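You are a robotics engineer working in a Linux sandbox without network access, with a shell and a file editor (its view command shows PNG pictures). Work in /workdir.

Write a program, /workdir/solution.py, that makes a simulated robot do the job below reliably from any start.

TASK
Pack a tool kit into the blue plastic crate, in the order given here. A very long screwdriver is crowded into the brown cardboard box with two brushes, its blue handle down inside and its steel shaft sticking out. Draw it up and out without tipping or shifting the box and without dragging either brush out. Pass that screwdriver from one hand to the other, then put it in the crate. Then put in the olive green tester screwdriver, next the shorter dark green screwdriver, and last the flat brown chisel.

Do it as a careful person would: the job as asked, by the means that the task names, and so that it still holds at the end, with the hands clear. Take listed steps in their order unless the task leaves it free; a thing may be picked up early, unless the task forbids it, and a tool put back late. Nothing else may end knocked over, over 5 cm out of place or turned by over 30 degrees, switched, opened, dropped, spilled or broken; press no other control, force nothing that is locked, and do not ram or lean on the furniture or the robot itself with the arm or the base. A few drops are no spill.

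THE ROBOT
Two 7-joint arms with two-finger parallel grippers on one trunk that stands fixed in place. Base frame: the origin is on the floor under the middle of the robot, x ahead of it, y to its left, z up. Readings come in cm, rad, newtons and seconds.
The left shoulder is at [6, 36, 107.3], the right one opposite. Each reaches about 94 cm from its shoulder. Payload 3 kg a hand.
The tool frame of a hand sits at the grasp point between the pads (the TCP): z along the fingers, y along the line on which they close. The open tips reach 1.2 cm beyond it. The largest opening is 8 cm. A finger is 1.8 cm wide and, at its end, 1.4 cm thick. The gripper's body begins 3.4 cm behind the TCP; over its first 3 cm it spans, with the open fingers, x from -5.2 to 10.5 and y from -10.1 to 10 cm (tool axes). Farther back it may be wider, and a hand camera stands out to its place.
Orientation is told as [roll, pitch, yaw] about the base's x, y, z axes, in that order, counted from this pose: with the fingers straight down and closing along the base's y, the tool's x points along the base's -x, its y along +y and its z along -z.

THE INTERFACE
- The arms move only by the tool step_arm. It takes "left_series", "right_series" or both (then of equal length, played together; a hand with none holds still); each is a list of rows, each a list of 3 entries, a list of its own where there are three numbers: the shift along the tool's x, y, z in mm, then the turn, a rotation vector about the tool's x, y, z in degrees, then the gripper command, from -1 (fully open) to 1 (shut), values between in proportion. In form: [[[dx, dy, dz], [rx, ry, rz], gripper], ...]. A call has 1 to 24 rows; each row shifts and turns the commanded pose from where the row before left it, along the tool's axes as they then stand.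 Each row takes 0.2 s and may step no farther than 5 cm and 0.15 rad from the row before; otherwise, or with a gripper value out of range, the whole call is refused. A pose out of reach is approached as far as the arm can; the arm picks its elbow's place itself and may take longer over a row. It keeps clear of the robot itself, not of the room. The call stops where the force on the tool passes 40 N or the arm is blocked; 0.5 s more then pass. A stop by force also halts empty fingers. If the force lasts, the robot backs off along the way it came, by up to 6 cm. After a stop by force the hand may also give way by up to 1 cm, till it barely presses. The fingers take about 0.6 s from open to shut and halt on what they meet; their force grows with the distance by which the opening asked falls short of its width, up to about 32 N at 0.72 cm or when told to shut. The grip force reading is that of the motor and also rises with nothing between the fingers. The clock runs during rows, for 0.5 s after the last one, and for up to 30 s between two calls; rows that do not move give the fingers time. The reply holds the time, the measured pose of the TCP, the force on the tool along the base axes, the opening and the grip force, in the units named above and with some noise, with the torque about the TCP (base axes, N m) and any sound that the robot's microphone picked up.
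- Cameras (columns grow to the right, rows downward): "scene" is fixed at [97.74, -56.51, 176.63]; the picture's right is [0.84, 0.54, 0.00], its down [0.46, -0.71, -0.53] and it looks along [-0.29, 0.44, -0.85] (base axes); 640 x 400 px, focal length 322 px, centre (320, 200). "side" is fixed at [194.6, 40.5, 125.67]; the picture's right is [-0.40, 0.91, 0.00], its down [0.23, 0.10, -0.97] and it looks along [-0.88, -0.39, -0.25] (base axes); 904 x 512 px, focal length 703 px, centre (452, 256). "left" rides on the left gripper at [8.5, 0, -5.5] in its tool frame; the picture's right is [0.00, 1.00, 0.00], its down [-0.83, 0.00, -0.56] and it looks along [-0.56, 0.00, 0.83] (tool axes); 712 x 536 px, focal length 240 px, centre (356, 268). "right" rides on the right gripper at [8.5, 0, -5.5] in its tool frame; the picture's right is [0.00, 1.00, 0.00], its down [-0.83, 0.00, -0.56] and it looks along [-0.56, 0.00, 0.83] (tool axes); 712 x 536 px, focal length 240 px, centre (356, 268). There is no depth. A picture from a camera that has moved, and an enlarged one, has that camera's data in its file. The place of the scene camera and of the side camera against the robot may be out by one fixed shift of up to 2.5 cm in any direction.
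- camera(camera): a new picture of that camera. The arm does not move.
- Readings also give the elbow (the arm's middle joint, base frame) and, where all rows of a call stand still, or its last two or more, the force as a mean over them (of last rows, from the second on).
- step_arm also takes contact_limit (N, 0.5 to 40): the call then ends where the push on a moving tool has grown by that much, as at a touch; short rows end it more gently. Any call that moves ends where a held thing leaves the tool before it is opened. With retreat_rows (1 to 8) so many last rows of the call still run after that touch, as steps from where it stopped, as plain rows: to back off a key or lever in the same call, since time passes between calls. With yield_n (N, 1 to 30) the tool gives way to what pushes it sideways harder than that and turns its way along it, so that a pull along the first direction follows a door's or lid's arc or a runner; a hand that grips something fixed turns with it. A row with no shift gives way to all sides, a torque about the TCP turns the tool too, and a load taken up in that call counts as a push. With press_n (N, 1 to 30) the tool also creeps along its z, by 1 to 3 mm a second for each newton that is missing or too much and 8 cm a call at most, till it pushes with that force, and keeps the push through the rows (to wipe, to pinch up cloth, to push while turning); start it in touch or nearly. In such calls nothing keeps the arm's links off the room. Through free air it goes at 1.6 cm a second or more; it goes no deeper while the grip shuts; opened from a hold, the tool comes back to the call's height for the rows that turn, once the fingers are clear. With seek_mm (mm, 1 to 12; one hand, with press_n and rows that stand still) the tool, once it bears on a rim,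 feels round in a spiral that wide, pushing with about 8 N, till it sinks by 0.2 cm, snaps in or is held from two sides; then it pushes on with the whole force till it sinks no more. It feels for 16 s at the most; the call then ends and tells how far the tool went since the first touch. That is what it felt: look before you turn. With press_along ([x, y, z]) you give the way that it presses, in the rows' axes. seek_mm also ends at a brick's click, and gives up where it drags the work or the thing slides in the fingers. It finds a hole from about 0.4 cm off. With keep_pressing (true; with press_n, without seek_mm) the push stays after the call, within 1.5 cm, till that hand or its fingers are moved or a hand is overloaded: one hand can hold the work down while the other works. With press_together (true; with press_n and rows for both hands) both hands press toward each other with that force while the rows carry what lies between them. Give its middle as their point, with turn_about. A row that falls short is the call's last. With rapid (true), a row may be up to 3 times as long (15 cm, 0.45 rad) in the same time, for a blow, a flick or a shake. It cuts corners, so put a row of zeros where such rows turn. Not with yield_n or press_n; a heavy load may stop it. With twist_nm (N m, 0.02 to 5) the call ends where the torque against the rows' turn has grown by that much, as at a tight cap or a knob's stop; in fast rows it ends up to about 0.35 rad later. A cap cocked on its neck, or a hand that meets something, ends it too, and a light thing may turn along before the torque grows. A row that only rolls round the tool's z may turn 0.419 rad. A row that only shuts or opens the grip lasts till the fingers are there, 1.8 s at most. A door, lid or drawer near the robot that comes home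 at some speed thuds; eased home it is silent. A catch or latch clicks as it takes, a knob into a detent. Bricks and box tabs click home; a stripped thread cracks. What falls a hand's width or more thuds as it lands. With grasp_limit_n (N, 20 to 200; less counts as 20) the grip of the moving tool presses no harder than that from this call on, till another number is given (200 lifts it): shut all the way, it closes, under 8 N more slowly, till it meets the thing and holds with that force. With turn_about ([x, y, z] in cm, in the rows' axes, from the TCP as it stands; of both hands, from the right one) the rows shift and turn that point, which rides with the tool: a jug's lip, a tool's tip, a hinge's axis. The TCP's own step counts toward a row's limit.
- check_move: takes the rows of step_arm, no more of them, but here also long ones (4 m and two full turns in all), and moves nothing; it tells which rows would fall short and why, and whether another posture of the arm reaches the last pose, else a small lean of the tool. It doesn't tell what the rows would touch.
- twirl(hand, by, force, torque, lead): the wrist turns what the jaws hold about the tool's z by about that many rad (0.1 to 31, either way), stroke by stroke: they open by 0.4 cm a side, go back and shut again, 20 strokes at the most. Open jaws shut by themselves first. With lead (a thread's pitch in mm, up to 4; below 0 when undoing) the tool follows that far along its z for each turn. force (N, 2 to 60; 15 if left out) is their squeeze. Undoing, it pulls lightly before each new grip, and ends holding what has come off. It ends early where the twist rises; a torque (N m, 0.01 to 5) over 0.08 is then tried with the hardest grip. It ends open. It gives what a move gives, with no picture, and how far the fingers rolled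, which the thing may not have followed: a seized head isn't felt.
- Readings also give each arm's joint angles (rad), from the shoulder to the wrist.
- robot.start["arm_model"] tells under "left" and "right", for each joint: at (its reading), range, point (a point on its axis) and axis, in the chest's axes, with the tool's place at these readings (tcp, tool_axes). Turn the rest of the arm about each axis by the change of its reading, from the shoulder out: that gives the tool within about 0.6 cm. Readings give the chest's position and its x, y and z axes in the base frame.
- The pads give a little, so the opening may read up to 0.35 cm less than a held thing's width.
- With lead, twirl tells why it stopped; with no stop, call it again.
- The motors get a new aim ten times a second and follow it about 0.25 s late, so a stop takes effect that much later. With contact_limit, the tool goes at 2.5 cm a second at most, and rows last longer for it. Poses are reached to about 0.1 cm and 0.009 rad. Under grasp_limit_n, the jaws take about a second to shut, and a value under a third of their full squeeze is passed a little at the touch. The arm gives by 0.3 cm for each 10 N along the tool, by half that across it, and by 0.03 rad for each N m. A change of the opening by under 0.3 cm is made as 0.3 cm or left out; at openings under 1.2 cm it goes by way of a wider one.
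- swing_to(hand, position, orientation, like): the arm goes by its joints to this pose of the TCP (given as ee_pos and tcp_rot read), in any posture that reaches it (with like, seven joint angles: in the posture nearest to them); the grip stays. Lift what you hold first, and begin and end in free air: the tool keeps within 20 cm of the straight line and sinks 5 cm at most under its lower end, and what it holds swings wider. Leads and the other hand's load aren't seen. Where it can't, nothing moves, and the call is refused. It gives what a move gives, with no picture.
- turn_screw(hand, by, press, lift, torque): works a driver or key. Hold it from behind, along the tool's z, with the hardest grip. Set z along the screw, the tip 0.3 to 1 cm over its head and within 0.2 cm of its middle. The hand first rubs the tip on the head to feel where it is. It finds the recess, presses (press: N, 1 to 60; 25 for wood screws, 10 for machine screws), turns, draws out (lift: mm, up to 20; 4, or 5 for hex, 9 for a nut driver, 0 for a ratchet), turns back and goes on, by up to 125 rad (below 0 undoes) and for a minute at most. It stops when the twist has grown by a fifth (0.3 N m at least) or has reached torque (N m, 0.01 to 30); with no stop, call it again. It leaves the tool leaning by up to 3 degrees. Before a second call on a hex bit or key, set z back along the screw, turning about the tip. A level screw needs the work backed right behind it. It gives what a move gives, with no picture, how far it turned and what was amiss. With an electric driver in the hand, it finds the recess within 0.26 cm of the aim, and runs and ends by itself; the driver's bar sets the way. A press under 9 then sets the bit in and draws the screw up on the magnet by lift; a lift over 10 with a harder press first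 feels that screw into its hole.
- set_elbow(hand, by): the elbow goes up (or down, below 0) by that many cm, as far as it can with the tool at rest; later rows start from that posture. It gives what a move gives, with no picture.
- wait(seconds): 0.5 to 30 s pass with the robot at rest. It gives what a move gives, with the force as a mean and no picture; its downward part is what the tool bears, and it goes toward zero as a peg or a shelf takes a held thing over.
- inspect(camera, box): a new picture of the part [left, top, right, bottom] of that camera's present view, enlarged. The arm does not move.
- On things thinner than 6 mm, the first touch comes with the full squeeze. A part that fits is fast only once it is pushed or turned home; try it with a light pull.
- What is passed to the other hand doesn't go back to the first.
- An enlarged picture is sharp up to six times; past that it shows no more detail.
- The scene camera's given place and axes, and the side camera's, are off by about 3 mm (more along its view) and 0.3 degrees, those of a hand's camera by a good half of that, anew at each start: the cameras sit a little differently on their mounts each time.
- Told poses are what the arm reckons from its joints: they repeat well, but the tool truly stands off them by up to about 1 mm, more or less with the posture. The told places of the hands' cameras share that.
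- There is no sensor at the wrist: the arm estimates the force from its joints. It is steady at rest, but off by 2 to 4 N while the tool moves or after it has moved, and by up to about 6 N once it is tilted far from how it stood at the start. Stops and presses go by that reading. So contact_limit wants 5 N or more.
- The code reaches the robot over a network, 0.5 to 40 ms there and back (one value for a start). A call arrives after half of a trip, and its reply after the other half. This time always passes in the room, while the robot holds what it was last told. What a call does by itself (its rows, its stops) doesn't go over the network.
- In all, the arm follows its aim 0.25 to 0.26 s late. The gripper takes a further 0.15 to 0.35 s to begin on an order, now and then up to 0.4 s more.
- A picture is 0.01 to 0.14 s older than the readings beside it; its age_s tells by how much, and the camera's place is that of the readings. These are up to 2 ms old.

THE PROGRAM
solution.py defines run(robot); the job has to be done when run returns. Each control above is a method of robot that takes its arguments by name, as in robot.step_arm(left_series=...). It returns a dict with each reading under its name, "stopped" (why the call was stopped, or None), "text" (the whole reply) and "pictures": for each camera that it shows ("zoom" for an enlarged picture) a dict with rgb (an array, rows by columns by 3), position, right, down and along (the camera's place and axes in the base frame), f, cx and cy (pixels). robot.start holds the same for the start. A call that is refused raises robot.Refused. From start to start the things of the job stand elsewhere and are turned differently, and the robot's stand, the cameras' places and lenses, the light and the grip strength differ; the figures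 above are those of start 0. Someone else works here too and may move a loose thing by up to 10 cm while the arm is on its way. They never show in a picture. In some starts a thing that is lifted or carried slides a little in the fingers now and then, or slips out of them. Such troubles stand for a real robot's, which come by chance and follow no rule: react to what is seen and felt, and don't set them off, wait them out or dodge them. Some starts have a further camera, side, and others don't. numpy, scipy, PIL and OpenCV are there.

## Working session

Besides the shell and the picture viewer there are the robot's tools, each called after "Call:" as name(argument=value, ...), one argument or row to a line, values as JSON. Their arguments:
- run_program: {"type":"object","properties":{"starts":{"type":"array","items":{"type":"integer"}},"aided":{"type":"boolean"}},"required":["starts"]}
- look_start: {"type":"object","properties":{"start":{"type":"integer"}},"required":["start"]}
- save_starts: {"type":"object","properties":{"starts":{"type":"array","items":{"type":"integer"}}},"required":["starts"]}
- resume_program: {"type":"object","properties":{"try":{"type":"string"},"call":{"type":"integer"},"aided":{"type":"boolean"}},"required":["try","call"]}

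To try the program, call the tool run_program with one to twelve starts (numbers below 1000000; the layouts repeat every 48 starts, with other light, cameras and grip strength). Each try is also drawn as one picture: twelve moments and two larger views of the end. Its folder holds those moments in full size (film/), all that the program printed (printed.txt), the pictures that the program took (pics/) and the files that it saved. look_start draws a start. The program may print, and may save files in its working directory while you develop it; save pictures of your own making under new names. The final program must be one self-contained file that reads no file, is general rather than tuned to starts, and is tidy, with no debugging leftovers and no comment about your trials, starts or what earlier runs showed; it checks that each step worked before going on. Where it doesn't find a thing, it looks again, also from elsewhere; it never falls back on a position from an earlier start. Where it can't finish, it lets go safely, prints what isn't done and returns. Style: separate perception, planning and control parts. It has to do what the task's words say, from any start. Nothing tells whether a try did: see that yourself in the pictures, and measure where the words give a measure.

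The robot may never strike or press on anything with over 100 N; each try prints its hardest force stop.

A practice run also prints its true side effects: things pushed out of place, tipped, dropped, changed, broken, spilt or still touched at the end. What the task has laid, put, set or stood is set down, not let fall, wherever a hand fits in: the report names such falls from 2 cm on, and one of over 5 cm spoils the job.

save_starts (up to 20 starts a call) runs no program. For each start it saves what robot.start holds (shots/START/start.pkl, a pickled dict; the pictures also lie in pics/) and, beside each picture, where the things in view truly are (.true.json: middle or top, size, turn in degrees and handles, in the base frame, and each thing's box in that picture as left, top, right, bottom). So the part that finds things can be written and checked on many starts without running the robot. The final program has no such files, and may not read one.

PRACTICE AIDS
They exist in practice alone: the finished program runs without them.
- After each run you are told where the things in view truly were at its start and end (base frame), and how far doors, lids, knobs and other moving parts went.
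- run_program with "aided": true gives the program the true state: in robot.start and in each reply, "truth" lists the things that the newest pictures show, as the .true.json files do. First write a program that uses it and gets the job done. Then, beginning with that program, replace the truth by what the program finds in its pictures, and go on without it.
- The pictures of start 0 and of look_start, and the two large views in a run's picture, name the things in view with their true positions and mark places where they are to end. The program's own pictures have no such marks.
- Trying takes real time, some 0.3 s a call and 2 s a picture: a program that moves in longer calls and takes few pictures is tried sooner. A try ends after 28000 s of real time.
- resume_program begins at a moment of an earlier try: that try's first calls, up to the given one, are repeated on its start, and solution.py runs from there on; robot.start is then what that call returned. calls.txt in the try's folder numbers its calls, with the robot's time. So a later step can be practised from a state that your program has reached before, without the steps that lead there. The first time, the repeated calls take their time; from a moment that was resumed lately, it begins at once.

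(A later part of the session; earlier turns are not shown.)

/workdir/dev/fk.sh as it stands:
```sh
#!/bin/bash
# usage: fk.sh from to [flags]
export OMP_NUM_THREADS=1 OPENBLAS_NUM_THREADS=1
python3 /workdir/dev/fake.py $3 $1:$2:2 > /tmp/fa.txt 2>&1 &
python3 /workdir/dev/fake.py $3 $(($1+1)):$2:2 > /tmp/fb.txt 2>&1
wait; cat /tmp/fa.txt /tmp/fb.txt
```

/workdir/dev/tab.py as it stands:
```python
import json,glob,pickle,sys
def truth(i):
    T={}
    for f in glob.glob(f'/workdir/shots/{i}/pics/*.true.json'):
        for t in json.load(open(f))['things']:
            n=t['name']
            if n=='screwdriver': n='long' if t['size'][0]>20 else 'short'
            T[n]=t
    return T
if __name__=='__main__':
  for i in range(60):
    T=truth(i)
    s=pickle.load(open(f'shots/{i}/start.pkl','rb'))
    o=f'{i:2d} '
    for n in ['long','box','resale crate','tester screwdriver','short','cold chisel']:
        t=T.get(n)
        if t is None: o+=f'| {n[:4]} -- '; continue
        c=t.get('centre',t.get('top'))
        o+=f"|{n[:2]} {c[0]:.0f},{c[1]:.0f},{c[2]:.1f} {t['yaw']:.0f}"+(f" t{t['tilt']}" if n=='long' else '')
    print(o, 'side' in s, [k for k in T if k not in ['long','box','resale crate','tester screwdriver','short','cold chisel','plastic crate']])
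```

```bash
cd /workdir && cat src/d_control.py src/e_job.py
```

```text
# =============================================================================
# Control
# =============================================================================

class Rig:
    """Moves the arms, works the grippers and takes pictures; keeps the newest readings."""
    MOST_ROWS = 24
    TOUCH = 7.0

    def __init__(self, robot):
        self.robot, self.reading = robot, robot.start
        chest = pose(np.array(robot.start["chest axes"]).T, robot.start["chest position"])
        self.arms = {hand: Arm(hand, robot.start["arm_model"][hand], chest) for hand in SIDE}
        self.asked = {hand: FULL_OPENING for hand in SIDE}
        self.mishaps = []
        self.casts = dict.fromkeys((*SIDE, "scene"), 0.0)
        self.casts = {camera: colour_cast(self.view(camera, robot.start)) for camera in self.casts}
        self.first_views = {camera: self.view(camera, robot.start) for camera in self.casts}
        self.first_poses = {hand: self.tcp(hand) for hand in SIDE}

    def tcp(self, hand):
        rot = Rotation.from_euler("xyz", self.reading[hand + "_tcp_rot"]).as_matrix()
        return pose(rot @ FINGERS_DOWN, self.reading[hand + "_ee_pos"])

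    def opening(self, hand):
        return self.reading[hand + "_gripper_width"]

    def body(self, hand):
        return self.arms[hand].body(self.tcp(hand), self.opening(hand))

    def view(self, camera, reply):
        """A camera's picture in a reply, with the robot masked out."""
        pictures = reply["pictures"]
        view = View(pictures["zoom" if "zoom" in pictures else camera], self.casts[camera])
        for hand in SIDE:
            if hand == camera:
                view.blank_hand(self.tcp(hand), self.opening(hand))
            else:
                view.blank_balls(view.clear, self.body(hand) + (0, 0, 0, 0 if camera in SIDE else 2))
        return view

    def look(self, camera):
        return self.view(camera, self.robot.camera(camera=camera))

    def look_closely(self, hand, points):
        """A view from a hand's camera, enlarged to show the given points."""
        first, since = self.first_views[hand], self.first_poses[hand] @ inverse(self.tcp(hand))
        size = np.array(first.size)
        pixels = np.clip(first.project(carry(since, points)), 0, size)
        extent = size * np.clip((np.ptp(pixels, axis=0) / size).max(), 0.17, 0.95)
        corner = np.clip((pixels.min(0) + pixels.max(0) - extent) / 2, 0, size - extent)
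        box = np.r_[corner, corner + extent].astype(int).tolist()
        return self.view(hand, self.robot.inspect(camera=hand, box=box))

    def rows(self, hand, poses):
        """The rows that lead a hand from the first of the poses through the others."""
        steps = inverse(poses[:-1]) @ poses[1:]
        turns = Rotation.from_matrix(steps[:, :3, :3]).as_rotvec(degrees=True)
        grip = 1 - 2 * self.asked[hand] / FULL_OPENING
        return [[(10 * step[:3, 3]).tolist(), turn.tolist(), grip] for step, turn in zip(steps, turns)]

    def leg(self, hand, goal):
        """Coordinates of the hand as it stands and of a goal, less than a half turn apart."""
        start, goal = coordinates(self.tcp(hand)), coordinates(goal)
        goal[5] = start[5] + wrap(goal[5] - start[5])
        return start, goal

    def command(self, control, **arguments):
        """Calls a control of the robot and tells why it was stopped, if it was."""
        try:
            self.reading = control(**arguments)
        except self.robot.Refused as refusal:
            raise Setback(f"a move was refused: {refusal}") from refusal
        return self.reading["stopped"]

    def send(self, series, **limits):
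        return self.command(self.robot.step_arm, **{hand + "_series": rows for hand, rows in series.items()}, **limits)

    def lift_elbow(self, hand):
        """Brings an elbow that has strayed back up to where the arm's model has it."""
        stray = self.body(hand)[Arm.ELBOW, :3] - self.reading[hand + "_elbow"]
        if np.linalg.norm(stray) > 6:
            with suppress(Setback):
                self.command(self.robot.set_elbow, hand=hand, by=30)

    def glide(self, goals, pace=1.0):
        """Takes one hand or both straight to their goals, easing in and out."""
        while True:
            legs = {hand: self.leg(hand, goal) for hand, goal in goals.items()}
            need = max(np.max(leg_size(*leg) / (3.0, 0.095)) for leg in legs.values()) / pace + 1
            parts = int(np.ceil(need / self.MOST_ROWS))
            t = np.linspace(0, 1, int(np.ceil(need / parts)) + 1)[:, None]
            poses = {hand: from_coordinates(a + (b - a) * t * t * (3 - 2 * t) / parts) for hand, (a, b) in legs.items()}
            stopped = self.send({hand: self.rows(hand, poses[hand]) for hand in goals})
            if stopped:
                raise Setback(f"a move was stopped: {stopped}")
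            for hand in goals:
                distance, angle = gap(self.tcp(hand), poses[hand][-1])
                if distance > 1.5 or angle > 0.12:
                    raise Setback(f"the {hand} hand fell short")
            if parts == 1:
                return

    def feel(self, hand, goal, step=0.5):
        """Takes a hand slowly toward a goal; tells why it stopped on the way, if it did."""
        a, b = self.leg(hand, goal)
        count = np.clip(np.ceil(np.max(leg_size(a, b) / (step, 0.05))), 1, self.MOST_ROWS)
        poses = from_coordinates(np.linspace(a, b, int(count) + 1))
        opening = self.opening(hand)
        stopped = self.send({hand: self.rows(hand, poses)}, contact_limit=self.TOUCH)
        if self.opening(hand) < opening / 2:
            raise Setback(f"the {hand} hand lost what it held")
        return stopped

    def creep(self, hand, goal, tolerance=0.25):
        """Takes a hand slowly to a goal and tells whether it got there. A touch that holds it up
        twice running, farther from the goal than the tolerance, is a setback."""
        for _ in range(4):
            before = gap(self.tcp(hand), goal)[0]
            stopped = self.feel(hand, goal)
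            left = gap(self.tcp(hand), goal)[0]
            if left < (0.25 if stopped else 0.5):
                return True
            if before - left < 0.5:
                break
        if left > tolerance:
            self.mishaps.append(goal)
            raise Setback(f"the {hand} hand was held up {left:.1f} cm short")
        return False

    def touch_down(self, hand, goal, early=0.0):
        """Brings a hand down to where it should touch; tells how much higher it did, or None."""
        if self.creep(hand, shifted(goal, 0.9 * EZ), early) and not self.feel(hand, shifted(goal, -2.0 * EZ), 0.15):
            return None
        return self.tcp(hand)[2, 3] - goal[2, 3]

    def grip(self, hand, opening):
        self.asked[hand] = float(np.clip(opening, 0, FULL_OPENING))
        self.send({hand: self.rows(hand, np.array([self.tcp(hand)] * 2))})


# =============================================================================
# The job
# =============================================================================

PARKING = {hand: hand_pose((50, side * 52, 121), -side * 0.5, -0.2) for hand, side in SIDE.items()}
SURVEY = {"left": hand_pose((66, 14, 120), 0, 0.05), "right": hand_pose((66, -26, 120), 0, 0.05)}
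SURVEY_CROSS = np.array([(5.5, 0, 0), (0, 4, 0), (-4, 0, 0), (0, -6, 0), (0, 0, 0)])
SURVEY_SHIFTS = np.array([(0, 0, 0), (4, 10, 2), (-6, 4, 5)])
MOST_STEPS = 24


class Job:
    """Packs the kit tool by tool; after a setback it looks again and goes on from what it finds."""

    def __init__(self, robot):
        self.rig = Rig(robot)
        self.room = self.planner = self.crate_in_scene = None
        self.packer = self.packer_grips = self.hold = None
        self.last_seen = {}
        self.passed = False
        self.relaid, self.packed = set(), []

    # ---- looking ------------------------------------------------------------

    def survey_from(self, shift):
        views = {hand: [] for hand in SIDE}
        for step in SURVEY_CROSS:
            self.rig.glide({hand: shifted(SURVEY[hand], shift + step) for hand in SIDE})
            for hand in SIDE:
                views[hand].append(self.rig.look(hand))
        points, colours = zip(*(stereo_cloud(cross[-1], cross[:-1]) for cross in views.values()))
        return build_room(np.vstack(points), np.vstack(colours), views["left"][::2] + views["right"][-1:])

    def survey(self):
        """Builds the room's model and notes where the tools lie."""
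        rig = self.rig
        for shift in SURVEY_SHIFTS:
            try:
                self.room = room = self.survey_from(shift)
                break
            except Setback as setback:
                print(f"Survey: {setback}; looking from elsewhere.")
        else:
            raise Halt("the bench with the crate was not found")
        self.planner = Planner(rig.arms, room, rig.mishaps)
        self.packer = "left" if room.crate[1, 3] > 0 else "right"
        self.crate_in_scene = seek_crate(rig.first_views["scene"], room.crate, 4, rise=2.5)[0]
        views = [rig.look_closely(hand, patch(np.r_[rig.tcp(hand)[:2, 3], room.level], (25, 28))) for hand in SIDE]
        for tool in KIT:
            self.note(tool, sight_tool(views, room, tool, np.array([60, 0, room.level]), np.array([40, 55])))

    def crate_moved(self):
        """Follows the crate in the scene camera; tells whether it stands elsewhere than it did."""
        view, before = self.rig.look("scene"), self.crate_in_scene
        match = crate_match([view], before)
        if match > 0.5:
            return False
        T, better = seek_crate(view, before, 11, 0.36)
        if better < max(match + 0.25, 0.5) or np.dot(gap(T, before), (1, 20)) < 1.5:
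            return False
        self.room.move_crate(self.room.crate @ inverse(before) @ T)
        self.crate_in_scene = T
        print("The crate has been moved.")
        return True

    def note(self, tool, sightings):
        """Enters the best sighting of a tool in the room's model, or strikes the tool from it."""
        self.room.tools.pop(tool, None)
        if sightings and sightings[0].score > LEAST_SCORE:
            self.room.tools[tool] = sightings[0].pose
            self.last_seen[tool] = tool.point(sightings[0].pose)
        return self.room.tools.get(tool)

    def look_over(self, target, eyes):
        """A view down on a place, from whichever hand has the better way to it."""
        rig, options = self.rig, []
        for hand in SIDE:
            with suppress(Setback):
                T, price = self.planner.overlook(hand, rig.tcp(hand), target, rig.body(OTHER[hand]), eyes)
                options.append((price, hand, T))
        if not options:
            raise Setback("no hand can look at the place")
        _, hand, T = min(options, key=lambda option: option[0])
        self.travel(hand, T)
        rig.grip(hand, FULL_OPENING)
        view = rig.look_closely(hand, patch(target, (24, 24)))
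        eyes.append(view.eye)
        return view

    def locate(self, tool):
        """Where a tool lies; if that is not known, the hands look for it from place to place."""
        eyes = []
        for target in self.planner.search_places(self.last_seen.get(tool)):
            if tool in self.room.tools:
                break
            with suppress(Setback):
                self.note(tool, sight_tool([self.look_over(target, eyes)], self.room, tool, target, 28))
        if tool not in self.room.tools:
            raise Halt(f"the {tool.name} was not found")
        return self.room.tools[tool]

    def watch(self, tcp):
        """Takes the free hand to where it sees the held tool from the side, with its hand at tcp."""
        rig, hand = self.rig, self.hold.hand
        watcher, bodies = OTHER[hand], np.vstack([rig.body(hand), rig.arms[hand].body(tcp)])
        self.travel(watcher, self.planner.side_view(rig.tcp(watcher), self.hold, tcp, bodies))

    def review_grip(self):
        """Has the free hand's camera measure how the held tool sits, if need be from a better
        place; tells whether that has changed."""
        rig, hold = self.rig, self.hold
        tcp = rig.tcp(hold.hand)
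        ends, margin = carry(tcp, hold.ends()), 3 + 0.2 * hold.lever
        for again in (False, True):
            if again:
                self.watch(tcp)
            view = rig.look_closely(OTHER[hold.hand], corners(ends.min(0) - margin, ends.max(0) + margin))
            sighting = sight_held(view, hold, tcp)
            self.check_hold()
            if sighting.score > SURE_SCORE and sighting.shown > 0.2:
                self.hold = Hold(hold.hand, hold.tool, inverse(tcp) @ sighting.pose)
                break
        return np.linalg.norm(self.hold.ends() - hold.ends(), axis=1).max() > 1.2

    # ---- moving -------------------------------------------------------------

    def holds(self, hand):
        return self.hold is not None and self.hold.hand == hand

    def check_hold(self):
        """Makes sure that the fingers still hold the tool."""
        hold = self.hold
        if hold and self.rig.opening(hold.hand) < 0.5 * min(width for _, _, width in hold.tool.grips):
            self.last_seen[hold.tool] = hold.tool.point(self.rig.tcp(hold.hand) @ hold.grip, hold.tool.balance)
            self.hold = None
            raise Setback(f"the {hold.tool.name} slipped out of the {hold.hand} hand")

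    def route(self, hand, goal):
        rig, other = self.rig, self.rig.body(OTHER[hand])
        if self.holds(OTHER[hand]):
            other = np.vstack([other, self.hold.balls(rig.tcp(OTHER[hand]))])
        opening = max(rig.opening(hand), rig.asked[hand])
        return self.planner.route(hand, rig.tcp(hand), goal, opening, self.hold if self.holds(hand) else None, other)

    def follow(self, hand, route):
        for T in route:
            self.rig.glide({hand: T}, 0.8 if self.holds(hand) else 1.0)
            self.rig.lift_elbow(hand)
            self.check_hold()

    def travel(self, hand, goal):
        """Takes a hand to a goal by a clear route; the other hand makes way if it has to."""
        if np.sum(gap(self.rig.tcp(hand), goal)) > 0.05:
            try:
                route = self.route(hand, goal)
            except Setback:
                self.park(OTHER[hand])
                route = self.route(hand, goal)
            self.follow(hand, route)

    def park(self, hand):
        """Takes an empty hand out of the way."""
        if not self.holds(hand) and gap(self.rig.tcp(hand), PARKING[hand])[0] > 2:
            self.follow(hand, self.route(hand, PARKING[hand]))

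    # ---- the steps ----------------------------------------------------------

    def hand_for(self, tool):
        """The hand that has to take a tool up for its next step."""
        return OTHER[self.packer] if tool is LONG and not self.passed else self.packer

    def choose_pick(self, tool, T):
        """The way to take a tool: for passing it, for laying it in the crate, or for laying it nearer."""
        planner, hand = self.planner, self.hand_for(tool)
        if hand == self.packer:
            bounds, sequel = planner.stow_bounds(tool), planner.stow_cost
        else:
            self.packer_grips = grips = planner.stowing_grips(self.packer, tool)
            bounds, sequel = planner.MEETING_BOUNDS, lambda hold, p: planner.meeting_cost(hold, grips, p)
        best, price = None, np.inf
        with suppress(Setback):
            best, price = planner.pick(hand, tool, T, bounds, sequel)
        if price < 5 or (best and tool in self.relaid):
            return best
        price -= planner.stowing_grips(self.packer, tool)[1].min() + 3
        for helper in (hand,) if tool is LONG and self.passed else SIDE:
            with suppress(Setback):
                pick, cost = planner.pick(helper, tool, T, planner.rest_bounds(tool),
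                                          lambda hold, p: planner.rest_cost(hold, p, hand))
                if cost < price:
                    best, price = pick, cost
                    best.relay = True
        if best is None:
            raise Setback(f"there is no clear way to take the {tool.name}")
        return best

    def fetch(self, tool):
        """Takes a tool up, unless a close look shows that it no longer lies as it did."""
        rig, room = self.rig, self.room
        expected = self.locate(tool)
        pick = self.choose_pick(tool, expected)
        hand = pick.hand
        self.park(OTHER[hand])
        rig.asked[hand] = float(pick.opening)
        planned = pick.grasp(expected, room.floor(tool.point(expected)))[0]
        self.travel(hand, backed(planned, STAND_OFF))
        T = self.note(tool, sight_again(rig.look(hand), room, tool, expected))
        if T is None:
            raise Setback(f"the {tool.name} is not where it was seen")
        if tool.flat and T[:3, 0] @ expected[:3, 0] < 0:
            T = T @ pose(spin(EZ, np.pi), tool.length * EX)
        grasp, hold = pick.grasp(T, room.floor(tool.point(T)))
        distance, angle = gap(grasp, planned)
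        if distance > 2.0 or angle > 0.25 or not self.planner.still_clear(pick, T):
            return
        rig.glide({hand: backed(grasp, STAND_OFF - 2)})
        error = rig.touch_down(hand, shifted(grasp, -SKIM * EZ))
        if error is not None:
            rig.glide({hand: shifted(rig.tcp(hand), SKIM * EZ)})
        rig.grip(hand, 0)
        if not -0.45 < rig.opening(hand) - hold.width < 0.5 + 4 * abs(pick.way[3]):
            found = rig.opening(hand)
            rig.grip(hand, pick.opening)
            raise Setback(f"the fingers closed to {found:.1f} cm, not on the {tool.name}")
        self.hold = hold
        del room.tools[tool]
        room.relevel(error or 0.0)
        rig.creep(hand, shifted(rig.tcp(hand), LIFT * EZ))
        if pick.relay:
            self.lay_nearer()

    def hand_over(self):
        """Passes the held tool to the other hand."""
        rig, planned = self.rig, self.hold
        giver, taker, tool = planned.hand, OTHER[planned.hand], planned.tool
        giving, taking, taken = self.planner.meet(planned, self.packer_grips, rig.tcp(giver))
        opening = float(taken.width + 3.5)
        if separation(rig.body(taker), place_balls(giving, HAND)) < 15:
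            self.park(taker)
        self.travel(giver, giving)
        rig.asked[taker] = opening
        self.travel(taker, backed(taking, STAND_OFF))
        self.review_grip()
        aim = rig.tcp(giver) @ self.hold.grip @ inverse(giving @ planned.grip) @ taking
        if gap(aim, taking)[0] > 4:
            return
        self.travel(taker, backed(aim, STAND_OFF - 2))
        rig.creep(taker, aim, 0.6)
        self.check_hold()
        rig.grip(taker, 0)
        if abs(rig.opening(taker) - taken.width) > 0.45:
            rig.grip(taker, opening)
            rig.creep(taker, backed(aim, STAND_OFF))
            raise Setback(f"the {taker} hand did not get hold of the {tool.name}")
        self.hold, self.passed = taken, True
        rig.grip(giver, planned.width + 3.5)
        rig.creep(giver, backed(rig.tcp(giver), STAND_OFF))
        self.check_hold()

    def release(self, rise):
        """Lets go of the tool, which rests on something, and rises; tells where it should now lie."""
        rig, hand, tool = self.rig, self.hold.hand, self.hold.tool
        self.check_hold()
        T = rig.tcp(hand) @ self.hold.grip
        rig.grip(hand, self.hold.width + RELEASE_GAP)
        self.hold = None
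        self.last_seen[tool] = middle = tool.point(T)
        self.room.tools[tool] = tool.lying_at(middle, heading(T), self.room.floor(middle))
        rig.creep(hand, shifted(rig.tcp(hand), rise * EZ))
        return self.room.tools[tool]

    def set_down(self, berth):
        """Lowers the held tool to its berth and lets go; tells where it should now lie."""
        rig, hand = self.rig, self.hold.hand
        if berth.gap > 0.3:
            rig.creep(hand, berth.tcp, 1.0)
        elif rig.touch_down(hand, shifted(berth.tcp, -berth.gap * EZ), 1.2) is not None:
            rig.glide({hand: shifted(rig.tcp(hand), (SKIM + abs(berth.tcp[2, 1]) * RELEASE_GAP / 2) * EZ)})
        return self.release(berth.rise)

    def lay_nearer(self):
        """Lays the held tool on the open bench, where the hand that needs it can take it well."""
        hand, tool = self.hold.hand, self.hold.tool
        berth = self.planner.rest(self.hold, self.rig.tcp(hand), self.hand_for(tool))
        self.travel(hand, shifted(berth.tcp, berth.rise * EZ))
        self.relaid.add(tool)
        self.set_down(berth)

    def stow(self):
        """Lays the held tool in the crate and makes sure that it lies there."""
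        rig, room, hand, tool = self.rig, self.room, self.hold.hand, self.hold.tool
        self.crate_moved()
        try:
            berth = self.planner.stow(self.hold, rig.tcp(hand))
        except Setback:
            return self.lay_nearer()
        if block_distance(rig.tcp(hand)[:3, 3], room.crate, CRATE_SIZE) < -CRATE_WALL:
            self.travel(hand, shifted(berth.tcp, LIFT * EZ))
        else:
            entry = shifted(berth.tcp, berth.rise * EZ)
            if tool is LONG:
                self.watch(entry)
            self.travel(hand, entry)
            if self.crate_moved() or (tool is LONG and self.review_grip()):
                return
        expected = self.set_down(berth)
        self.note(tool, sight_again(rig.look(hand), room, tool, expected))
        if room.in_crate(tool.point(self.locate(tool))):
            self.packed.append(tool)

    def recover(self):
        """After a setback, draws the empty hands back from whatever they are near."""
        with suppress(Setback):
            self.check_hold()
        for hand in SIDE:
            T = self.rig.tcp(hand)
            if not self.holds(hand) and T[2, 3] < self.room.level + 6:
                with suppress(Setback):
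                    self.rig.grip(hand, max(self.rig.opening(hand), self.rig.asked[hand]))
                    self.rig.creep(hand, shifted(T, 6 * EZ) if self.room.in_crate(T[:3, 3]) else backed(T, 8))

    def pack(self, tool):
        for _ in range(MOST_STEPS):
            try:
                if self.hold is None:
                    self.fetch(tool)
                elif self.hold.hand != self.hand_for(tool):
                    self.lay_nearer()
                elif self.hold.hand == self.packer:
                    self.stow()
                else:
                    self.hand_over()
            except Setback as setback:
                print(f"Setback: {setback}.")
                self.recover()
            if tool in self.packed:
                print(f"The {tool.name} is in the crate.")
                return
        raise Halt(f"the {tool.name} could not be packed")

    def lower_here(self):
        """Sets the held tool down on whatever is under it."""
        hand = self.hold.hand
        goal = self.rig.tcp(hand)
        goal[2, 3] = self.room.level
        self.rig.creep(hand, goal, np.inf)
        self.rig.glide({hand: shifted(self.rig.tcp(hand), 3 * SKIM * EZ)})
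        self.release(2 * LIFT)

    def finish(self):
        """Sets down what is still held and takes the hands out of the way."""
        for way in (self.lay_nearer, self.lower_here):
            if self.hold:
                with suppress(Setback):
                    way()
        for hand in (*SIDE, *SIDE):
            with suppress(Setback):
                self.park(hand)


def run(robot):
    job = Job(robot)
    try:
        job.survey()
        for tool in KIT:
            job.pack(tool)
    except Halt as reason:
        print(f"Stopped: {reason}.")
        print("Not packed: " + ", ".join(tool.name for tool in KIT if tool not in job.packed) + ".")
    if job.planner:
        job.finish()
```

```bash
cd /workdir && cat dev/fake.py dev/x_log.py dev/ed.py dev/build.py; (time dev/fk.sh 0 48) > /tmp/all48.txt 2>&1 &
```

```text
"""Kinematic stand-in for the robot; perception is stubbed with the truth. usage: fake.py [-v] [-t] layouts"""
import sys,time,pickle,copy,traceback
sys.path.insert(0,'/workdir/dev')
import core
from t_plan import *
ARGS=sys.argv[1:]; V='-v' in ARGS; TROUBLE='-t' in ARGS
class Fake:
    class Refused(Exception): pass
    def __init__(s,i,seed):
        s.P,s.room=setup(i%48); s.start=pickle.load(open(f'/workdir/shots/{i%48}/start.pkl','rb')); s.rng=np.random.default_rng(seed)
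        s.T={h:hand_pose(s.start[h+'_ee_pos']) for h in SIDE}; s.w={h:8. for h in SIDE}; s.T0=dict(s.T)
        s.held={}; s.falls={}; s.log=[]; s.worst={'hand':99,'arm':99,'load':99,'other':99,'reach':99}; s.n=0; s.t=0; s.moved=set(); s.last=0
    def note(s,*a):
        s.log.append(' '.join(map(str,a)))
        if V: print('   ',*a)
    def reply(s,stopped=None):
        r={'stopped':stopped,'pictures':{},'t':s.t}
        for h in SIDE:
            r[h+'_ee_pos']=s.T[h][:3,3].copy(); r[h+'_tcp_rot']=Rotation.from_matrix(s.T[h][:3,:3]@FINGERS_DOWN).as_euler('xyz'); r[h+'_gripper_width']=s.w[h]
            r[h+'_elbow']=s.P.arms[h].posture(s.T[h])[0][-4,:3]
        return r
    def pic(s,c):
        p=dict(s.start['pictures'][c])
        if c in SIDE:
            M=s.T[c]@inverse(s.T0[c]); p['position']=carry(M,np.array([p['position']],float))[0]
            for k in ('right','down','along'): p[k]=M[:3,:3]@p[k]
        return p
    def camera(s,camera): return dict(s.reply(),pictures={camera:s.pic(camera)})
    def inspect(s,camera,box): return dict(s.reply(),pictures={'zoom':s.pic(camera)})
    def set_elbow(s,hand,by): return s.reply()
    def drop(s,h,why):
        hold=s.held.pop(h); tool=hold.tool
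        if any(o.tool is tool for o in s.held.values()): return
        T=s.T[h]@hold.grip; mid=tool.point(T); fl=s.room.floor(mid)
        fall=tool.point(T,tool.balance)[2]-(fl+tool.lying-tool.slope*tool.balance); yaw=heading(T)
        for k in range(200):
            j=(fall>4)*(1+k/10); L=tool.lying_at(mid+s.rng.normal(0,j*1.2,3),yaw+s.rng.normal(0,0.3*j),0); L=tool.lying_at(tool.point(L),heading(L),s.room.floor(tool.point(L)))
            if not j or s.P.clearance(place_balls(L,tool.balls()))>0: break
        s.room.tools[tool]=L; s.falls[tool]=fall
        s.note(why,tool.name,h,'fall %.1f'%fall,'crate' if s.room.in_crate(tool.point(L)) else 'bench')
    def close(s,h):
        cands=[(t,T) for t,T in s.room.tools.items()]+[(o.tool,s.T[o.hand]@o.grip) for o in s.held.values() if o.hand!=h]
        for tool,T in cands:
            G=inverse(s.T[h])@T; a=-dot(G[:3,3],G[:3,0])[0]; p=tool.point(G,a)
            if 0<a<tool.length and abs(p[1])<s.w[h]/2 and np.hypot(p[0],p[2])<1.6:
                d=unit(G[:3,0]*(1,0,1)); ax=np.cross(G[:3,0],d); R=spin(unit(ax),np.arcsin(np.linalg.norm(ax)))
                G=pose(R,p*(1,0,1))@shifted(G,-p)
                s.held[h]=Hold(h,tool,G); s.room.tools.pop(tool,None); s.w[h]=float(tool.grip_near(a)[1]); s.note('grasp',tool.name,h,'%.1f'%a); return
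        s.w[h]=0.; s.note('empty grasp')
    def step_arm(s,left_series=None,right_series=None,contact_limit=None):
        s.n+=1; series={h:r for h,r in (('left',left_series),('right',right_series)) if r}; s.t+=0.5
        for k in range(len(next(iter(series.values())))):
            s.t+=0.2
            for h,rows in series.items():
                assert len(rows)<=24; sh,tu,g=rows[k]; assert np.linalg.norm(sh)<=50 and np.linalg.norm(tu)<=8.59 and -1<=g<=1,(sh,tu,g)
                T=s.T[h]@pose(spin(np.radians(tu)),np.array(sh)/10); want=(1-g)*4
                arm,lim=s.P.arms[h].posture(T); s.worst['reach']=min(s.worst['reach'],lim[0])
                low=T[2,3]-fingertip_depth(T[:3,:3],s.w[h])-s.room.floor(T[:3,3])
                if h in s.held: low=min(low,s.P.headroom(s.held[h].balls(T))+0.3)
                if low<-0.05 and T[2,3]<s.T[h][2,3]:
                    if not contact_limit: s.note('RAM')
                    return s.reply('contact')
                if lim[0]<-1 : s.note('out of reach'); continue
                s.T[h]=T
                if h in s.held and want>s.w[h]: s.drop(h,'release')
                if h not in s.held:
                    if want==0 and s.w[h]>0: s.close(h)
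                    else: s.w[h]=want
                body=place_balls(T,hand_balls(s.w[h]))
                for key,v in (('hand',s.P.clearance(body)),('arm',s.P.clearance(arm)),('load',s.P.clearance(s.held[h].balls(T)) if h in s.held else 99),('other',separation(np.vstack([body,arm]),s.P.arms[OTHER[h]].body(s.T[OTHER[h]],s.w[OTHER[h]])))):
                    s.worst[key]=min(s.worst[key],v)
                if TROUBLE:
                    if h in s.held and len(s.held)==1 and np.linalg.norm(sh)>1 and s.rng.random()<0.003:
                        s.drop(h,'SLIP'); s.w[h]=0.; return s.reply('the held thing left the tool')
                    for tool,L in list(s.room.tools.items()):
                        if tool not in s.moved and h not in s.held and np.linalg.norm(tool.point(L,tool.balance)-T[:3,3])<7:
                            s.moved.add(tool)
                            if s.rng.random()<0.15 and not s.room.in_crate(tool.point(L)):
                                for _ in range(50):
                                    a=s.rng.uniform(0,6.28); M=shifted(L,s.rng.uniform(4,10)*np.array([np.cos(a),np.sin(a),0])); b=place_balls(M,tool.balls())
                                    if s.P.clearance(b)>0.5 and s.room.inland(b).min()>1 and s.P.tool_clearance(b,tool)>0.5: s.room.tools[tool]=M; s.note('MOVED',tool.name); break
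        return s.reply()
def main(i):
    F=Fake(i,i)
    def room(self,shift):
        self.rig.glide({h:SURVEY[h] for h in SIDE}); r=copy.deepcopy(F.room); r.tools={}; return r
    def sight(views,room,tool,centre,span):
        T=F.room.tools.get(tool)
        return [Sighting(T.copy(),0.7,1.)] if T is not None and (np.abs(tool.point(T)-centre)[:2]<span).all() else []
    core.Job.survey_from=room; core.sight_tool=sight
    core.sight_again=lambda v,room,tool,T: sight([v],room,tool,tool.point(T),17)
    core.sight_held=lambda v,hold,tcp: Sighting(tcp@F.held[hold.hand].grip if hold.hand in F.held else tcp,0.7,1.)
    core.seek_crate=lambda v,T,*a,**k:(T.copy(),0.8); core.crate_match=lambda v,T:0.8
    out=[]; core.print=lambda *a:(out.append(' '.join(a)),V and print(*a))
    t0=time.time()
    try: core.run(F)
    except Exception: out.append('CRASH '+traceback.format_exc()[-600:])
    ok=[t in F.room.tools and F.room.in_crate(t.point(F.room.tools[t])) for t in KIT]
    print('%3d'%i,'ok  ' if all(ok) and max(F.falls.values())<5 else 'FAIL','falls',' '.join('%.1f'%F.falls.get(t,99) for t in KIT),' '.join('%s %.1f'%kv for kv in F.worst.items()),'grasps',sum(l.startswith('grasp') for l in F.log),'t%.0f cpu%.0f'%(F.t,time.time()-t0),
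          *['\n      '+l for l in dict.fromkeys(out) if 'is in the crate' not in l and not (TROUBLE and ('left the tool' in l or 'lost what' in l or 'closed to 0' in l))],*['\n      '+l for l in dict.fromkeys(F.log) if l[:3] in('RAM','out') or (l[:4]=='SLIP' and 'crate' in l)],flush=True)
if __name__=='__main__':
    for a in ARGS:
        if a[0]!='-':
            for i in (range(*map(int,a.split(':'))) if ':' in a else [int(a)]): main(i)
import pickle as _pk, time as _tm, functools as _ft, traceback as _tb
np.set_printoptions(precision=2, suppress=True, linewidth=200)
_print = print
_LOG = []
def print(*a):
    _LOG.append(" ".join(str(x) for x in a))
    if not str(a[0]).startswith((" ", "==")): _print("t%.0f" % _S["t"], *a)
_S = {"n": 0, "rec": [], "truth": None}
class _Proxy:
    def __init__(s, r): s._r = r; s.start = r.start; _S["truth"] = r.start.get("truth"); _S["t"] = r.start["t"]
    def __getattr__(s, name):
        f = getattr(s._r, name)
        if name == "Refused": return f
        def call(**kw):
            r = f(**kw); _S["n"] += 1
            if r.get("truth"): _S["truth"] = r["truth"]
            if "t" in r: _S["t"] = r["t"]
            if name == "step_arm":
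                for h in SIDE:
                    if h + "_series" in kw:
                        print("    #%d t%.0f %s %dr%s" % (_S["n"], r["t"], h[0], len(kw[h + "_series"]), " c" if "contact_limit" in kw else ""),
                              r[h + "_ee_pos"], np.round(r[h + "_tcp_rot"], 2), "w", r[h + "_gripper_width"], "F", r[h + "_ft_force"], (r["stopped"] or "")[:110],
                              [l[:200] for l in r["text"].splitlines() if "sound" in l.lower() or "heard" in l.lower() or "out of reach" in l] or "")
                        if "contact_limit" not in kw and hasattr(_S.get("rig"), "arms") and len(kw[h + "_series"]) > 3:
                            T = pose(Rotation.from_euler("xyz", r[h + "_tcp_rot"]).as_matrix() @ FINGERS_DOWN, r[h + "_ee_pos"])
                            _S["rec"].append(("posture", h, T, r[h + "_joint angles"], r[h + "_elbow"]))
            elif name in ("camera", "inspect"): print("    #%d %s" % (_S["n"], name), kw)
            else: print("    #%d %s" % (_S["n"], name), kw, r["stopped"])
            return r
        return call
def _slim(v):
    return dict(eye=v.eye, matrix=v.matrix, focal=v.focal, rgb=cv2.imencode(".png", v.rgb)[1], clear=np.packbits(v.clear > 0), cast=getattr(v, "cast", 0))
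_vi = View.__init__
def _vinit(self, picture, cast=0.0): _vi(self, picture, cast); self.cast = cast
View.__init__ = _vinit
def _true(tool):
    for t in _S["truth"] or []:
        n = t["name"]
        if (n == "screwdriver" and tool is (LONG if t["size"][0] > 20 else SHORT)) or (n == "tester screwdriver" and tool is TESTER) or (n == "cold chisel" and tool is CHISEL):
            return t["centre"], t["yaw"], t["tilt"]
def _wrap(owner, name, after=None):
    f = owner[name] if isinstance(owner, dict) else getattr(owner, name)
    @_ft.wraps(f)
    def g(*a, **k):
        t0 = _tm.process_time()
        if after is None: print("==", name, *[x.name for x in a if isinstance(x, Tool)])
        out = f(*a, **k)
        if after: after(out, _tm.process_time() - t0, *a, **k)
        return out
    if isinstance(owner, dict): owner[name] = g
    else: setattr(owner, name, g)
def _desc(tool, s): return "%s %.0f s%.2f v%.2f" % (tool.point(s.pose), np.degrees(heading(s.pose)), s.score, s.shown)
def _a_sight(out, dt, views, room, tool, centre, span, expected=None):
    print("  sight", tool.name, " | ".join(_desc(tool, s) for s in out[:3]), "true", _true(tool), "%.1fs" % dt)
    _S["rec"].append(("sight", [_slim(v) for v in views], dict(level=room.level, crate=room.crate.copy(), tools={t.name: T.copy() for t, T in room.tools.items()}), tool.name, centre, span, expected, _true(tool)))
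def _a_again(out, dt, view, room, tool, T):
    print("  again", tool.name, " | ".join(_desc(tool, s) for s in out[:3]), "expected", tool.point(T), "true", _true(tool), "%.1fs" % dt)
    _S["rec"].append(("again", [_slim(view)], dict(level=room.level, crate=room.crate.copy(), tools={t.name: T.copy() for t, T in room.tools.items()}), tool.name, T, _true(tool)))
_wrap(globals(), "sight_again", _a_again)
def _a_held(out, dt, view, hold, tcp, *a):
    views = [view]
    if out is not None: print("  held", hold.tool.name, "expected", hold.tool.point(tcp @ hold.grip), "seen", _desc(hold.tool, out), "turn %.1f" % np.degrees(gap(out.pose, tcp @ hold.grip)[1]), "true", _true(hold.tool), "%.1fs" % dt)
    _S["rec"].append(("held", [_slim(v) for v in views], hold.hand, hold.tool.name, hold.grip.copy(), tcp, _true(hold.tool)))
def _a_room(room, dt, *a):
    print("  room level %.2f crate" % room.level, room.crate[:2, 3], "%.1f" % np.degrees(heading(room.crate)), "box", None if room.box is None else (room.box[:2, 3], round(np.degrees(heading(room.box)))), len(room.clutter), "%.0fs" % dt)
    _S["rec"].append(("room", room.level, room.outline, room.crate.copy(), None if room.box is None else room.box.copy(), room.clutter.astype(np.float32), room.brush))
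_wrap(globals(), "sight_tool", _a_sight); _wrap(globals(), "sight_held", _a_held); _wrap(globals(), "build_room", _a_room)
for _n in ("fetch", "hand_over", "stow", "lay_nearer", "recover", "finish"): _wrap(Job, _n)
_wrap(Planner, "search", lambda out, dt, s, c, b, what: print("  plan", what, out[0], "cost %.1f %.1fs" % (out[1], dt)))
_wrap(Planner, "route", lambda out, dt, s, hand, *a: print("  route", hand, len(out), "%.1fs" % dt))
def _a_moved(out, dt, job):
    print("  crate moved", out, "%.1fs" % dt, "match %.2f" % _S.get("match", -1), [(t["name"], t.get("centre")) for t in _S["truth"] or [] if t["name"] in ("box", "plastic crate")])
_wrap(Job, "crate_moved", _a_moved); _wrap(globals(), "crate_match", lambda out, dt, *a: _S.update(match=out))
_wrap(Rig, "__init__", lambda out, dt, s, r: _S.update(rig=s))
_run = run
def run(robot):
    try: _run(_Proxy(robot))
    except Exception: print(_tb.format_exc())
    _pk.dump(_S["rec"], open("rec.pkl", "wb"))
    open("log.txt", "w").write("\n".join(_LOG) + "\n")
def edit(path, pairs):
    path='/workdir/src/'+path
    s=open(path).read()
    for p in pairs:
        if len(p)==2:
            assert s.count(p[0])==1,(path,p[0],s.count(p[0])); s=s.replace(p[0],p[1])
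        else:
            assert s.count(p[0])==1,(path,p[0],s.count(p[0]))
            a=s.index(p[0]); b=s.index(p[1],a) if p[1] else len(s); s=s[:a]+p[2]+s[b:]
    open(path,'w').write(s)
import glob,sys
parts=sorted(glob.glob('/workdir/src/*.py'))
src=''.join(open(p).read() for p in parts)
open('/workdir/dev/core.py','w').write(src)
extra=''.join('\n\n'+open('/workdir/dev/'+a).read() for a in sys.argv[1:])
open('/workdir/solution.py','w').write(src+extra)
print(len(src.splitlines()),'lines')
```

```bash
cd /workdir && sleep 540; cat /tmp/fa.txt /tmp/fb.txt | wc -l; pgrep -f fake.py
```

```text
51
3665
```

```bash
cd /workdir && sleep 45; cat /tmp/all48.txt
```

```text
(no output)
```

```bash
cd /workdir && sleep 20; cat /tmp/fa.txt /tmp/fb.txt
```

```text
  0 ok   falls 0.6 0.4 1.2 1.3 hand 1.6 arm 0.8 load 1.6 other 6.3 reach 0.7 grasps 5 t231 cpu13
  2 ok   falls 1.3 0.0 0.2 0.5 hand 0.5 arm 1.0 load 1.3 other 5.5 reach 1.5 grasps 5 t216 cpu18
  4 ok   falls 0.9 0.6 0.6 0.9 hand 1.5 arm 1.4 load 1.4 other 2.3 reach 1.4 grasps 5 t233 cpu13
  6 ok   falls 0.4 0.2 -0.1 0.2 hand 0.7 arm 3.0 load 1.2 other 4.1 reach 2.3 grasps 5 t237 cpu13
  8 ok   falls 0.3 0.3 -0.0 0.1 hand 2.0 arm 2.4 load 1.9 other 3.3 reach 2.0 grasps 6 t250 cpu13
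 10 ok   falls 0.3 0.5 0.2 0.2 hand 1.1 arm 2.6 load 2.3 other 4.3 reach 2.1 grasps 5 t192 cpu11
 12 ok   falls 0.4 0.1 0.2 0.7 hand 1.0 arm 2.5 load 1.5 other 5.1 reach 1.8 grasps 6 t231 cpu23
 14 ok   falls 0.3 0.2 0.3 0.8 hand 1.8 arm 1.4 load 2.1 other 2.6 reach 1.8 grasps 5 t202 cpu13
 16 ok   falls 0.4 0.2 -0.1 0.1 hand 2.2 arm 1.8 load 1.9 other 4.1 reach 1.9 grasps 5 t208 cpu11
 18 ok   falls 0.4 0.2 0.2 0.6 hand 1.7 arm 1.2 load -0.2 other 4.6 reach 1.9 grasps 5 t229 cpu12
 20 ok   falls 0.3 0.1 0.0 0.1 hand 1.0 arm 2.7 load 2.0 other 3.3 reach 1.4 grasps 5 t257 cpu14
 22 FAIL falls 0.1 99.0 99.0 99.0 hand 6.2 arm 10.3 load 6.5 other 17.9 reach 3.0 grasps 1 t59 cpu93 
      Setback: there is no clear route for the left hand. 
      Setback: there is no clear route for the right hand. 
      Stopped: the long screwdriver could not be packed. 
      Not packed: long screwdriver, tester screwdriver, short screwdriver, chisel.
 24 ok   falls 0.6 0.2 0.1 0.1 hand 1.6 arm 2.1 load 1.3 other 4.5 reach 1.4 grasps 6 t235 cpu16
 26 ok   falls 0.6 0.0 0.1 0.3 hand 1.5 arm 2.6 load 0.5 other 3.4 reach 2.2 grasps 5 t194 cpu11
 28 ok   falls 1.5 0.9 0.7 1.3 hand 0.9 arm 0.9 load 1.5 other 4.8 reach 1.1 grasps 5 t217 cpu21 
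      Setback: there is no clear route for the right hand.
 30 ok   falls 0.2 -0.0 -0.1 0.2 hand 2.1 arm 2.5 load 2.0 other 6.1 reach 3.3 grasps 5 t195 cpu10
 32 ok   falls 0.1 0.1 0.1 0.8 hand 1.3 arm 2.7 load 0.2 other 4.0 reach 1.6 grasps 5 t218 cpu11
 34 ok   falls 0.4 0.2 0.2 0.5 hand 2.0 arm 2.7 load 2.2 other -0.3 reach 1.4 grasps 5 t185 cpu14
 36 ok   falls 0.5 0.0 0.1 0.5 hand -0.2 arm 2.6 load 1.3 other 4.6 reach 2.0 grasps 5 t213 cpu15
 38 ok   falls 0.2 0.2 0.3 0.4 hand 1.8 arm 2.2 load 2.3 other 3.7 reach 1.5 grasps 5 t205 cpu14
  1 ok   falls 0.3 0.3 -0.1 0.2 hand 1.7 arm 3.4 load 1.4 other 3.6 reach 1.8 grasps 5 t203 cpu10
  3 ok   falls 1.0 1.9 1.5 1.2 hand 0.6 arm 0.4 load 1.0 other 3.2 reach 1.1 grasps 6 t257 cpu32
  5 ok   falls 0.5 1.1 1.8 1.5 hand 0.7 arm 0.7 load 0.9 other 5.0 reach 1.5 grasps 7 t282 cpu24
  7 ok   falls 0.2 0.0 -0.0 1.2 hand 2.1 arm 1.6 load 1.8 other 5.4 reach 2.1 grasps 5 t201 cpu8
  9 ok   falls 0.3 0.5 0.3 0.1 hand 2.4 arm 1.8 load 1.4 other 2.3 reach 1.7 grasps 5 t189 cpu11
 11 ok   falls 0.3 0.1 0.1 0.6 hand 1.7 arm 2.6 load 2.0 other 3.7 reach 1.1 grasps 5 t199 cpu12
 13 ok   falls 0.3 0.2 0.5 0.3 hand 1.8 arm 2.2 load 1.8 other 4.2 reach 1.8 grasps 5 t192 cpu12
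 15 ok   falls 0.2 0.2 0.7 0.1 hand 2.0 arm 1.8 load 2.0 other 6.7 reach 2.1 grasps 5 t203 cpu14
 17 ok   falls 0.4 0.5 0.5 1.0 hand 1.3 arm 1.4 load 1.6 other 3.7 reach 1.5 grasps 5 t215 cpu9
 19 ok   falls 0.4 0.2 0.1 0.4 hand 2.2 arm 2.7 load 1.7 other -2.5 reach 1.6 grasps 5 t194 cpu22 
      Setback: there is no clear route for the left hand.
 21 ok   falls 0.4 1.5 1.5 1.4 hand 0.7 arm 0.6 load 1.0 other 4.4 reach 1.3 grasps 6 t273 cpu24
 23 ok   falls 0.2 0.2 0.1 0.1 hand 1.4 arm 2.1 load 1.5 other 4.5 reach 2.1 grasps 5 t212 cpu11
 25 ok   falls 0.5 0.0 0.0 0.2 hand 1.7 arm 2.2 load 1.6 other 4.3 reach 1.9 grasps 5 t217 cpu16
 27 ok   falls 2.3 1.2 1.2 1.6 hand 0.5 arm 0.2 load 0.9 other 4.8 reach 0.9 grasps 7 t302 cpu29
 29 ok   falls 0.3 0.2 -0.1 0.2 hand 2.0 arm 1.9 load 2.4 other 4.4 reach 2.3 grasps 5 t194 cpu10
 31 ok   falls 3.3 0.4 1.0 1.4 hand 0.3 arm 0.4 load 0.5 other 2.9 reach 0.4 grasps 6 t254 cpu38 
      Setback: there is no clear way to lay the long screwdriver in the crate.
 33 ok   falls 0.8 1.3 1.5 1.9 hand 0.6 arm 0.7 load 0.9 other 6.6 reach 0.9 grasps 5 t193 cpu16
 35 ok   falls 0.3 0.6 -0.0 0.9 hand 0.6 arm 2.4 load 1.5 other 3.1 reach 2.3 grasps 5 t219 cpu11
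 37 ok   falls 0.3 0.1 0.2 0.0 hand 1.0 arm 2.7 load -0.3 other 2.8 reach 2.7 grasps 5 t190 cpu14
 39 ok   falls 0.4 0.3 1.1 0.8 hand 2.0 arm 2.2 load 2.0 other 5.3 reach 2.8 grasps 5 t187 cpu10
 41 ok   falls 0.1 -0.0 -0.0 1.0 hand 1.5 arm 1.8 load 1.2 other 3.3 reach 1.5 grasps 5 t211 cpu10
 43 ok   falls 0.4 0.0 0.1 0.2 hand 0.3 arm 2.4 load 0.2 other 8.9 reach 1.7 grasps 5 t203 cpu18
 45 ok   falls 0.2 0.0 -0.1 0.1 hand 1.0 arm 2.6 load 1.9 other 4.0 reach 1.6 grasps 5 t198 cpu14
 47 ok   falls 0.1 0.1 0.1 0.1 hand 1.0 arm 2.3 load 1.7 other 6.0 reach 2.1 grasps 5 t193 cpu10
```

```bash
cd /workdir && pkill -f fake.py; cat dev/t_plan.py | head -30; export OMP_NUM_THREADS=1; (timeout 60 python3 -u dev/fake.py -v 22 | head -20) & (timeout 60 python3 -u dev/fake.py -v 40 | head -20) ; wait
```

```text
import sys,time,pickle
sys.path.insert(0,'/workdir/dev')
from core import *
from tab import truth
from t_perc import true_room,NAMES
np.set_printoptions(precision=2,suppress=True,linewidth=200)
def setup(i):
    T=truth(i); s=pickle.load(open(f'/workdir/shots/{i}/start.pkl','rb'))
    chest=pose(np.array(s['chest axes']).T,s['chest position'])
    arms={h:Arm(h,s['arm_model'][h],chest) for h in SIDE}
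    room=true_room(T)
    for tool in KIT:
        t=T[NAMES[tool]]; room.tools[tool]=tool.lying_at(np.array(t['centre']),np.radians(t['yaw']),75.)
    return Planner(arms,room),room
def desc(P,hold,b):
    poses=np.stack([shifted(b.tcp,EZ*b.rise*k) for k in (0,.33,.67,1)])
    sl=P.slacks(hold.hand,poses,hold.width+RELEASE_GAP).min(0)
    T=b.tcp@hold.grip; t=hold.tool
    fall=t.point(T,t.balance)[2]-(76.2+t.lying-t.slope*t.balance)
    balls=hold.balls(b.tcp)
    return 'lean %2.0f fall %.1f reach %.1f hand %.1f arm %.1f load %.1f tools %.1f'%(np.degrees(lean(b.tcp)),fall,sl[0]/2,sl[3],sl[4],P.clearance(balls),min(9,P.tool_clearance(np.vstack([balls,place_balls(b.tcp,hand_balls(hold.width+RELEASE_GAP))]),t)))
def lay(room,hold,b):
    T=b.tcp@hold.grip; room.tools[hold.tool]=hold.tool.lying_at(hold.tool.point(T),heading(T),room.floor(hold.tool.point(T)))
if __name__=='__main__':
  for i in map(int,sys.argv[1:]):
    P,room=setup(i); t0=time.time()
    try:
        grips=P.stowing_grips('left',LONG); t1=time.time()
        pick,price=P.pick('right',LONG,room.tools[LONG],P.MEETING_BOUNDS,lambda h,p:P.meeting_cost(h,grips,p)); t2=time.time()
        tcp,hold=pick.grasp(room.tools[LONG],75.)
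    grasp long screwdriver right 23.3
    grasp long screwdriver left 5.5
    release long screwdriver left fall 0.3 crate
The long screwdriver is in the crate.
Setback: there is no clear way to take the tester screwdriver.
Setback: there is no clear way to take the tester screwdriver.
Setback: there is no clear way to take the tester screwdriver.
Setback: there is no clear way to take the tester screwdriver.
    grasp long screwdriver right 2.3
Setback: there is no clear route for the left hand.
Setback: there is no clear route for the left hand.
Setback: there is no clear route for the left hand.
Setback: there is no clear route for the right hand.
Setback: there is no clear route for the left hand.
Setback: there is no clear route for the right hand.
Setback: there is no clear route for the right hand.
Setback: there is no clear route for the left hand.
Setback: there is no clear route for the right hand.
Setback: there is no clear route for the left hand.
Setback: there is no clear route for the left hand.
Setback: there is no clear route for the left hand.
Setback: there is no clear route for the left hand.
```

Call:
run_program(
  starts=[12,4],
  aided=true,
)

```text
start 12: the program ran to its end; ended at 321 s after 133 calls; force stops 0; side effects: none; picture: runs/014_start12/film.png
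truly, at the start (base frame, cm): screwdriver middle [76.7, -30.6, 76.1], turned -90.0 degrees; resale crate top [83.0, 20.4, 76.2], turned -168.0 degrees; tester screwdriver middle [52.1, -1.9, 75.7], turned -31.0 degrees; screwdriver middle [59.4, -16.9, 75.8], turned -104.0 degrees; cold chisel middle [57.7, -37.8, 75.5], turned 70.0 degrees; box middle [98.7, -31.9, 82.5], turned 172.0 degrees
truly, at the end (base frame, cm): screwdriver middle [83.1, 18.5, 77.2], turned -140.0 degrees; resale crate top [83.0, 20.4, 76.2], turned -168.0 degrees; tester screwdriver middle [76.2, 22.4, 76.9], turned 59.0 degrees; screwdriver middle [78.9, 20.0, 76.9], turned -116.0 degrees; cold chisel middle [87.4, 14.6, 76.7], turned 81.0 degrees; box middle [98.7, -31.9, 82.5], turned 172.0 degrees
t120 The long screwdriver is in the crate.
t174 The tester screwdriver is in the crate.
t226 The short screwdriver is in the crate.
t316 The chisel is in the crate.

start 4: the program ran to its end; ended at 424 s after 174 calls; force stops 0; side effects: none; picture: runs/014_start4/film.png
truly, at the start (base frame, cm): screwdriver middle [76.7, -30.6, 76.1], turned -90.0 degrees; resale crate top [86.3, 27.3, 76.2], turned -178.0 degrees; tester screwdriver middle [58.5, -9.0, 75.7], turned -168.0 degrees; screwdriver middle [66.5, -15.1, 75.8], turned -162.0 degrees; cold chisel middle [55.6, -28.5, 75.5], turned -117.0 degrees; box middle [84.7, -1.0, 82.7], turned -66.0 degrees
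truly, at the end (base frame, cm): screwdriver middle [86.0, 25.7, 77.2], turned 151.0 degrees; resale crate top [86.3, 27.3, 76.2], turned -178.0 degrees; tester screwdriver middle [75.9, 21.5, 76.9], turned -137.0 degrees; screwdriver middle [83.5, 20.4, 76.9], turned -81.0 degrees; cold chisel middle [88.0, 34.1, 76.7], turned 67.0 degrees; box middle [84.6, -0.5, 82.7], turned -66.0 degrees
t65 Setback: there is no clear route for the left hand.
t70 Setback: there is no clear route for the left hand.
t148 The long screwdriver is in the crate.
t179 Setback: a move was stopped: stopped in row 10 (left hand): the held thing left the tool; the commanded pose is now the measured one.
t204 Setback: the left hand lost what it held.
t256 The tester screwdriver is in the crate.
t286 Setback: a move was stopped: stopped in row 20 (left hand): the held thing left the tool; the commanded pose is now the measured one.
t335 The short screwdriver is in the crate.
t358 Setback: a move was stopped: stopped in row 5 (left hand): the held thing left the tool; the commanded pose is now the measured one.
t419 The chisel is in the crate.
```

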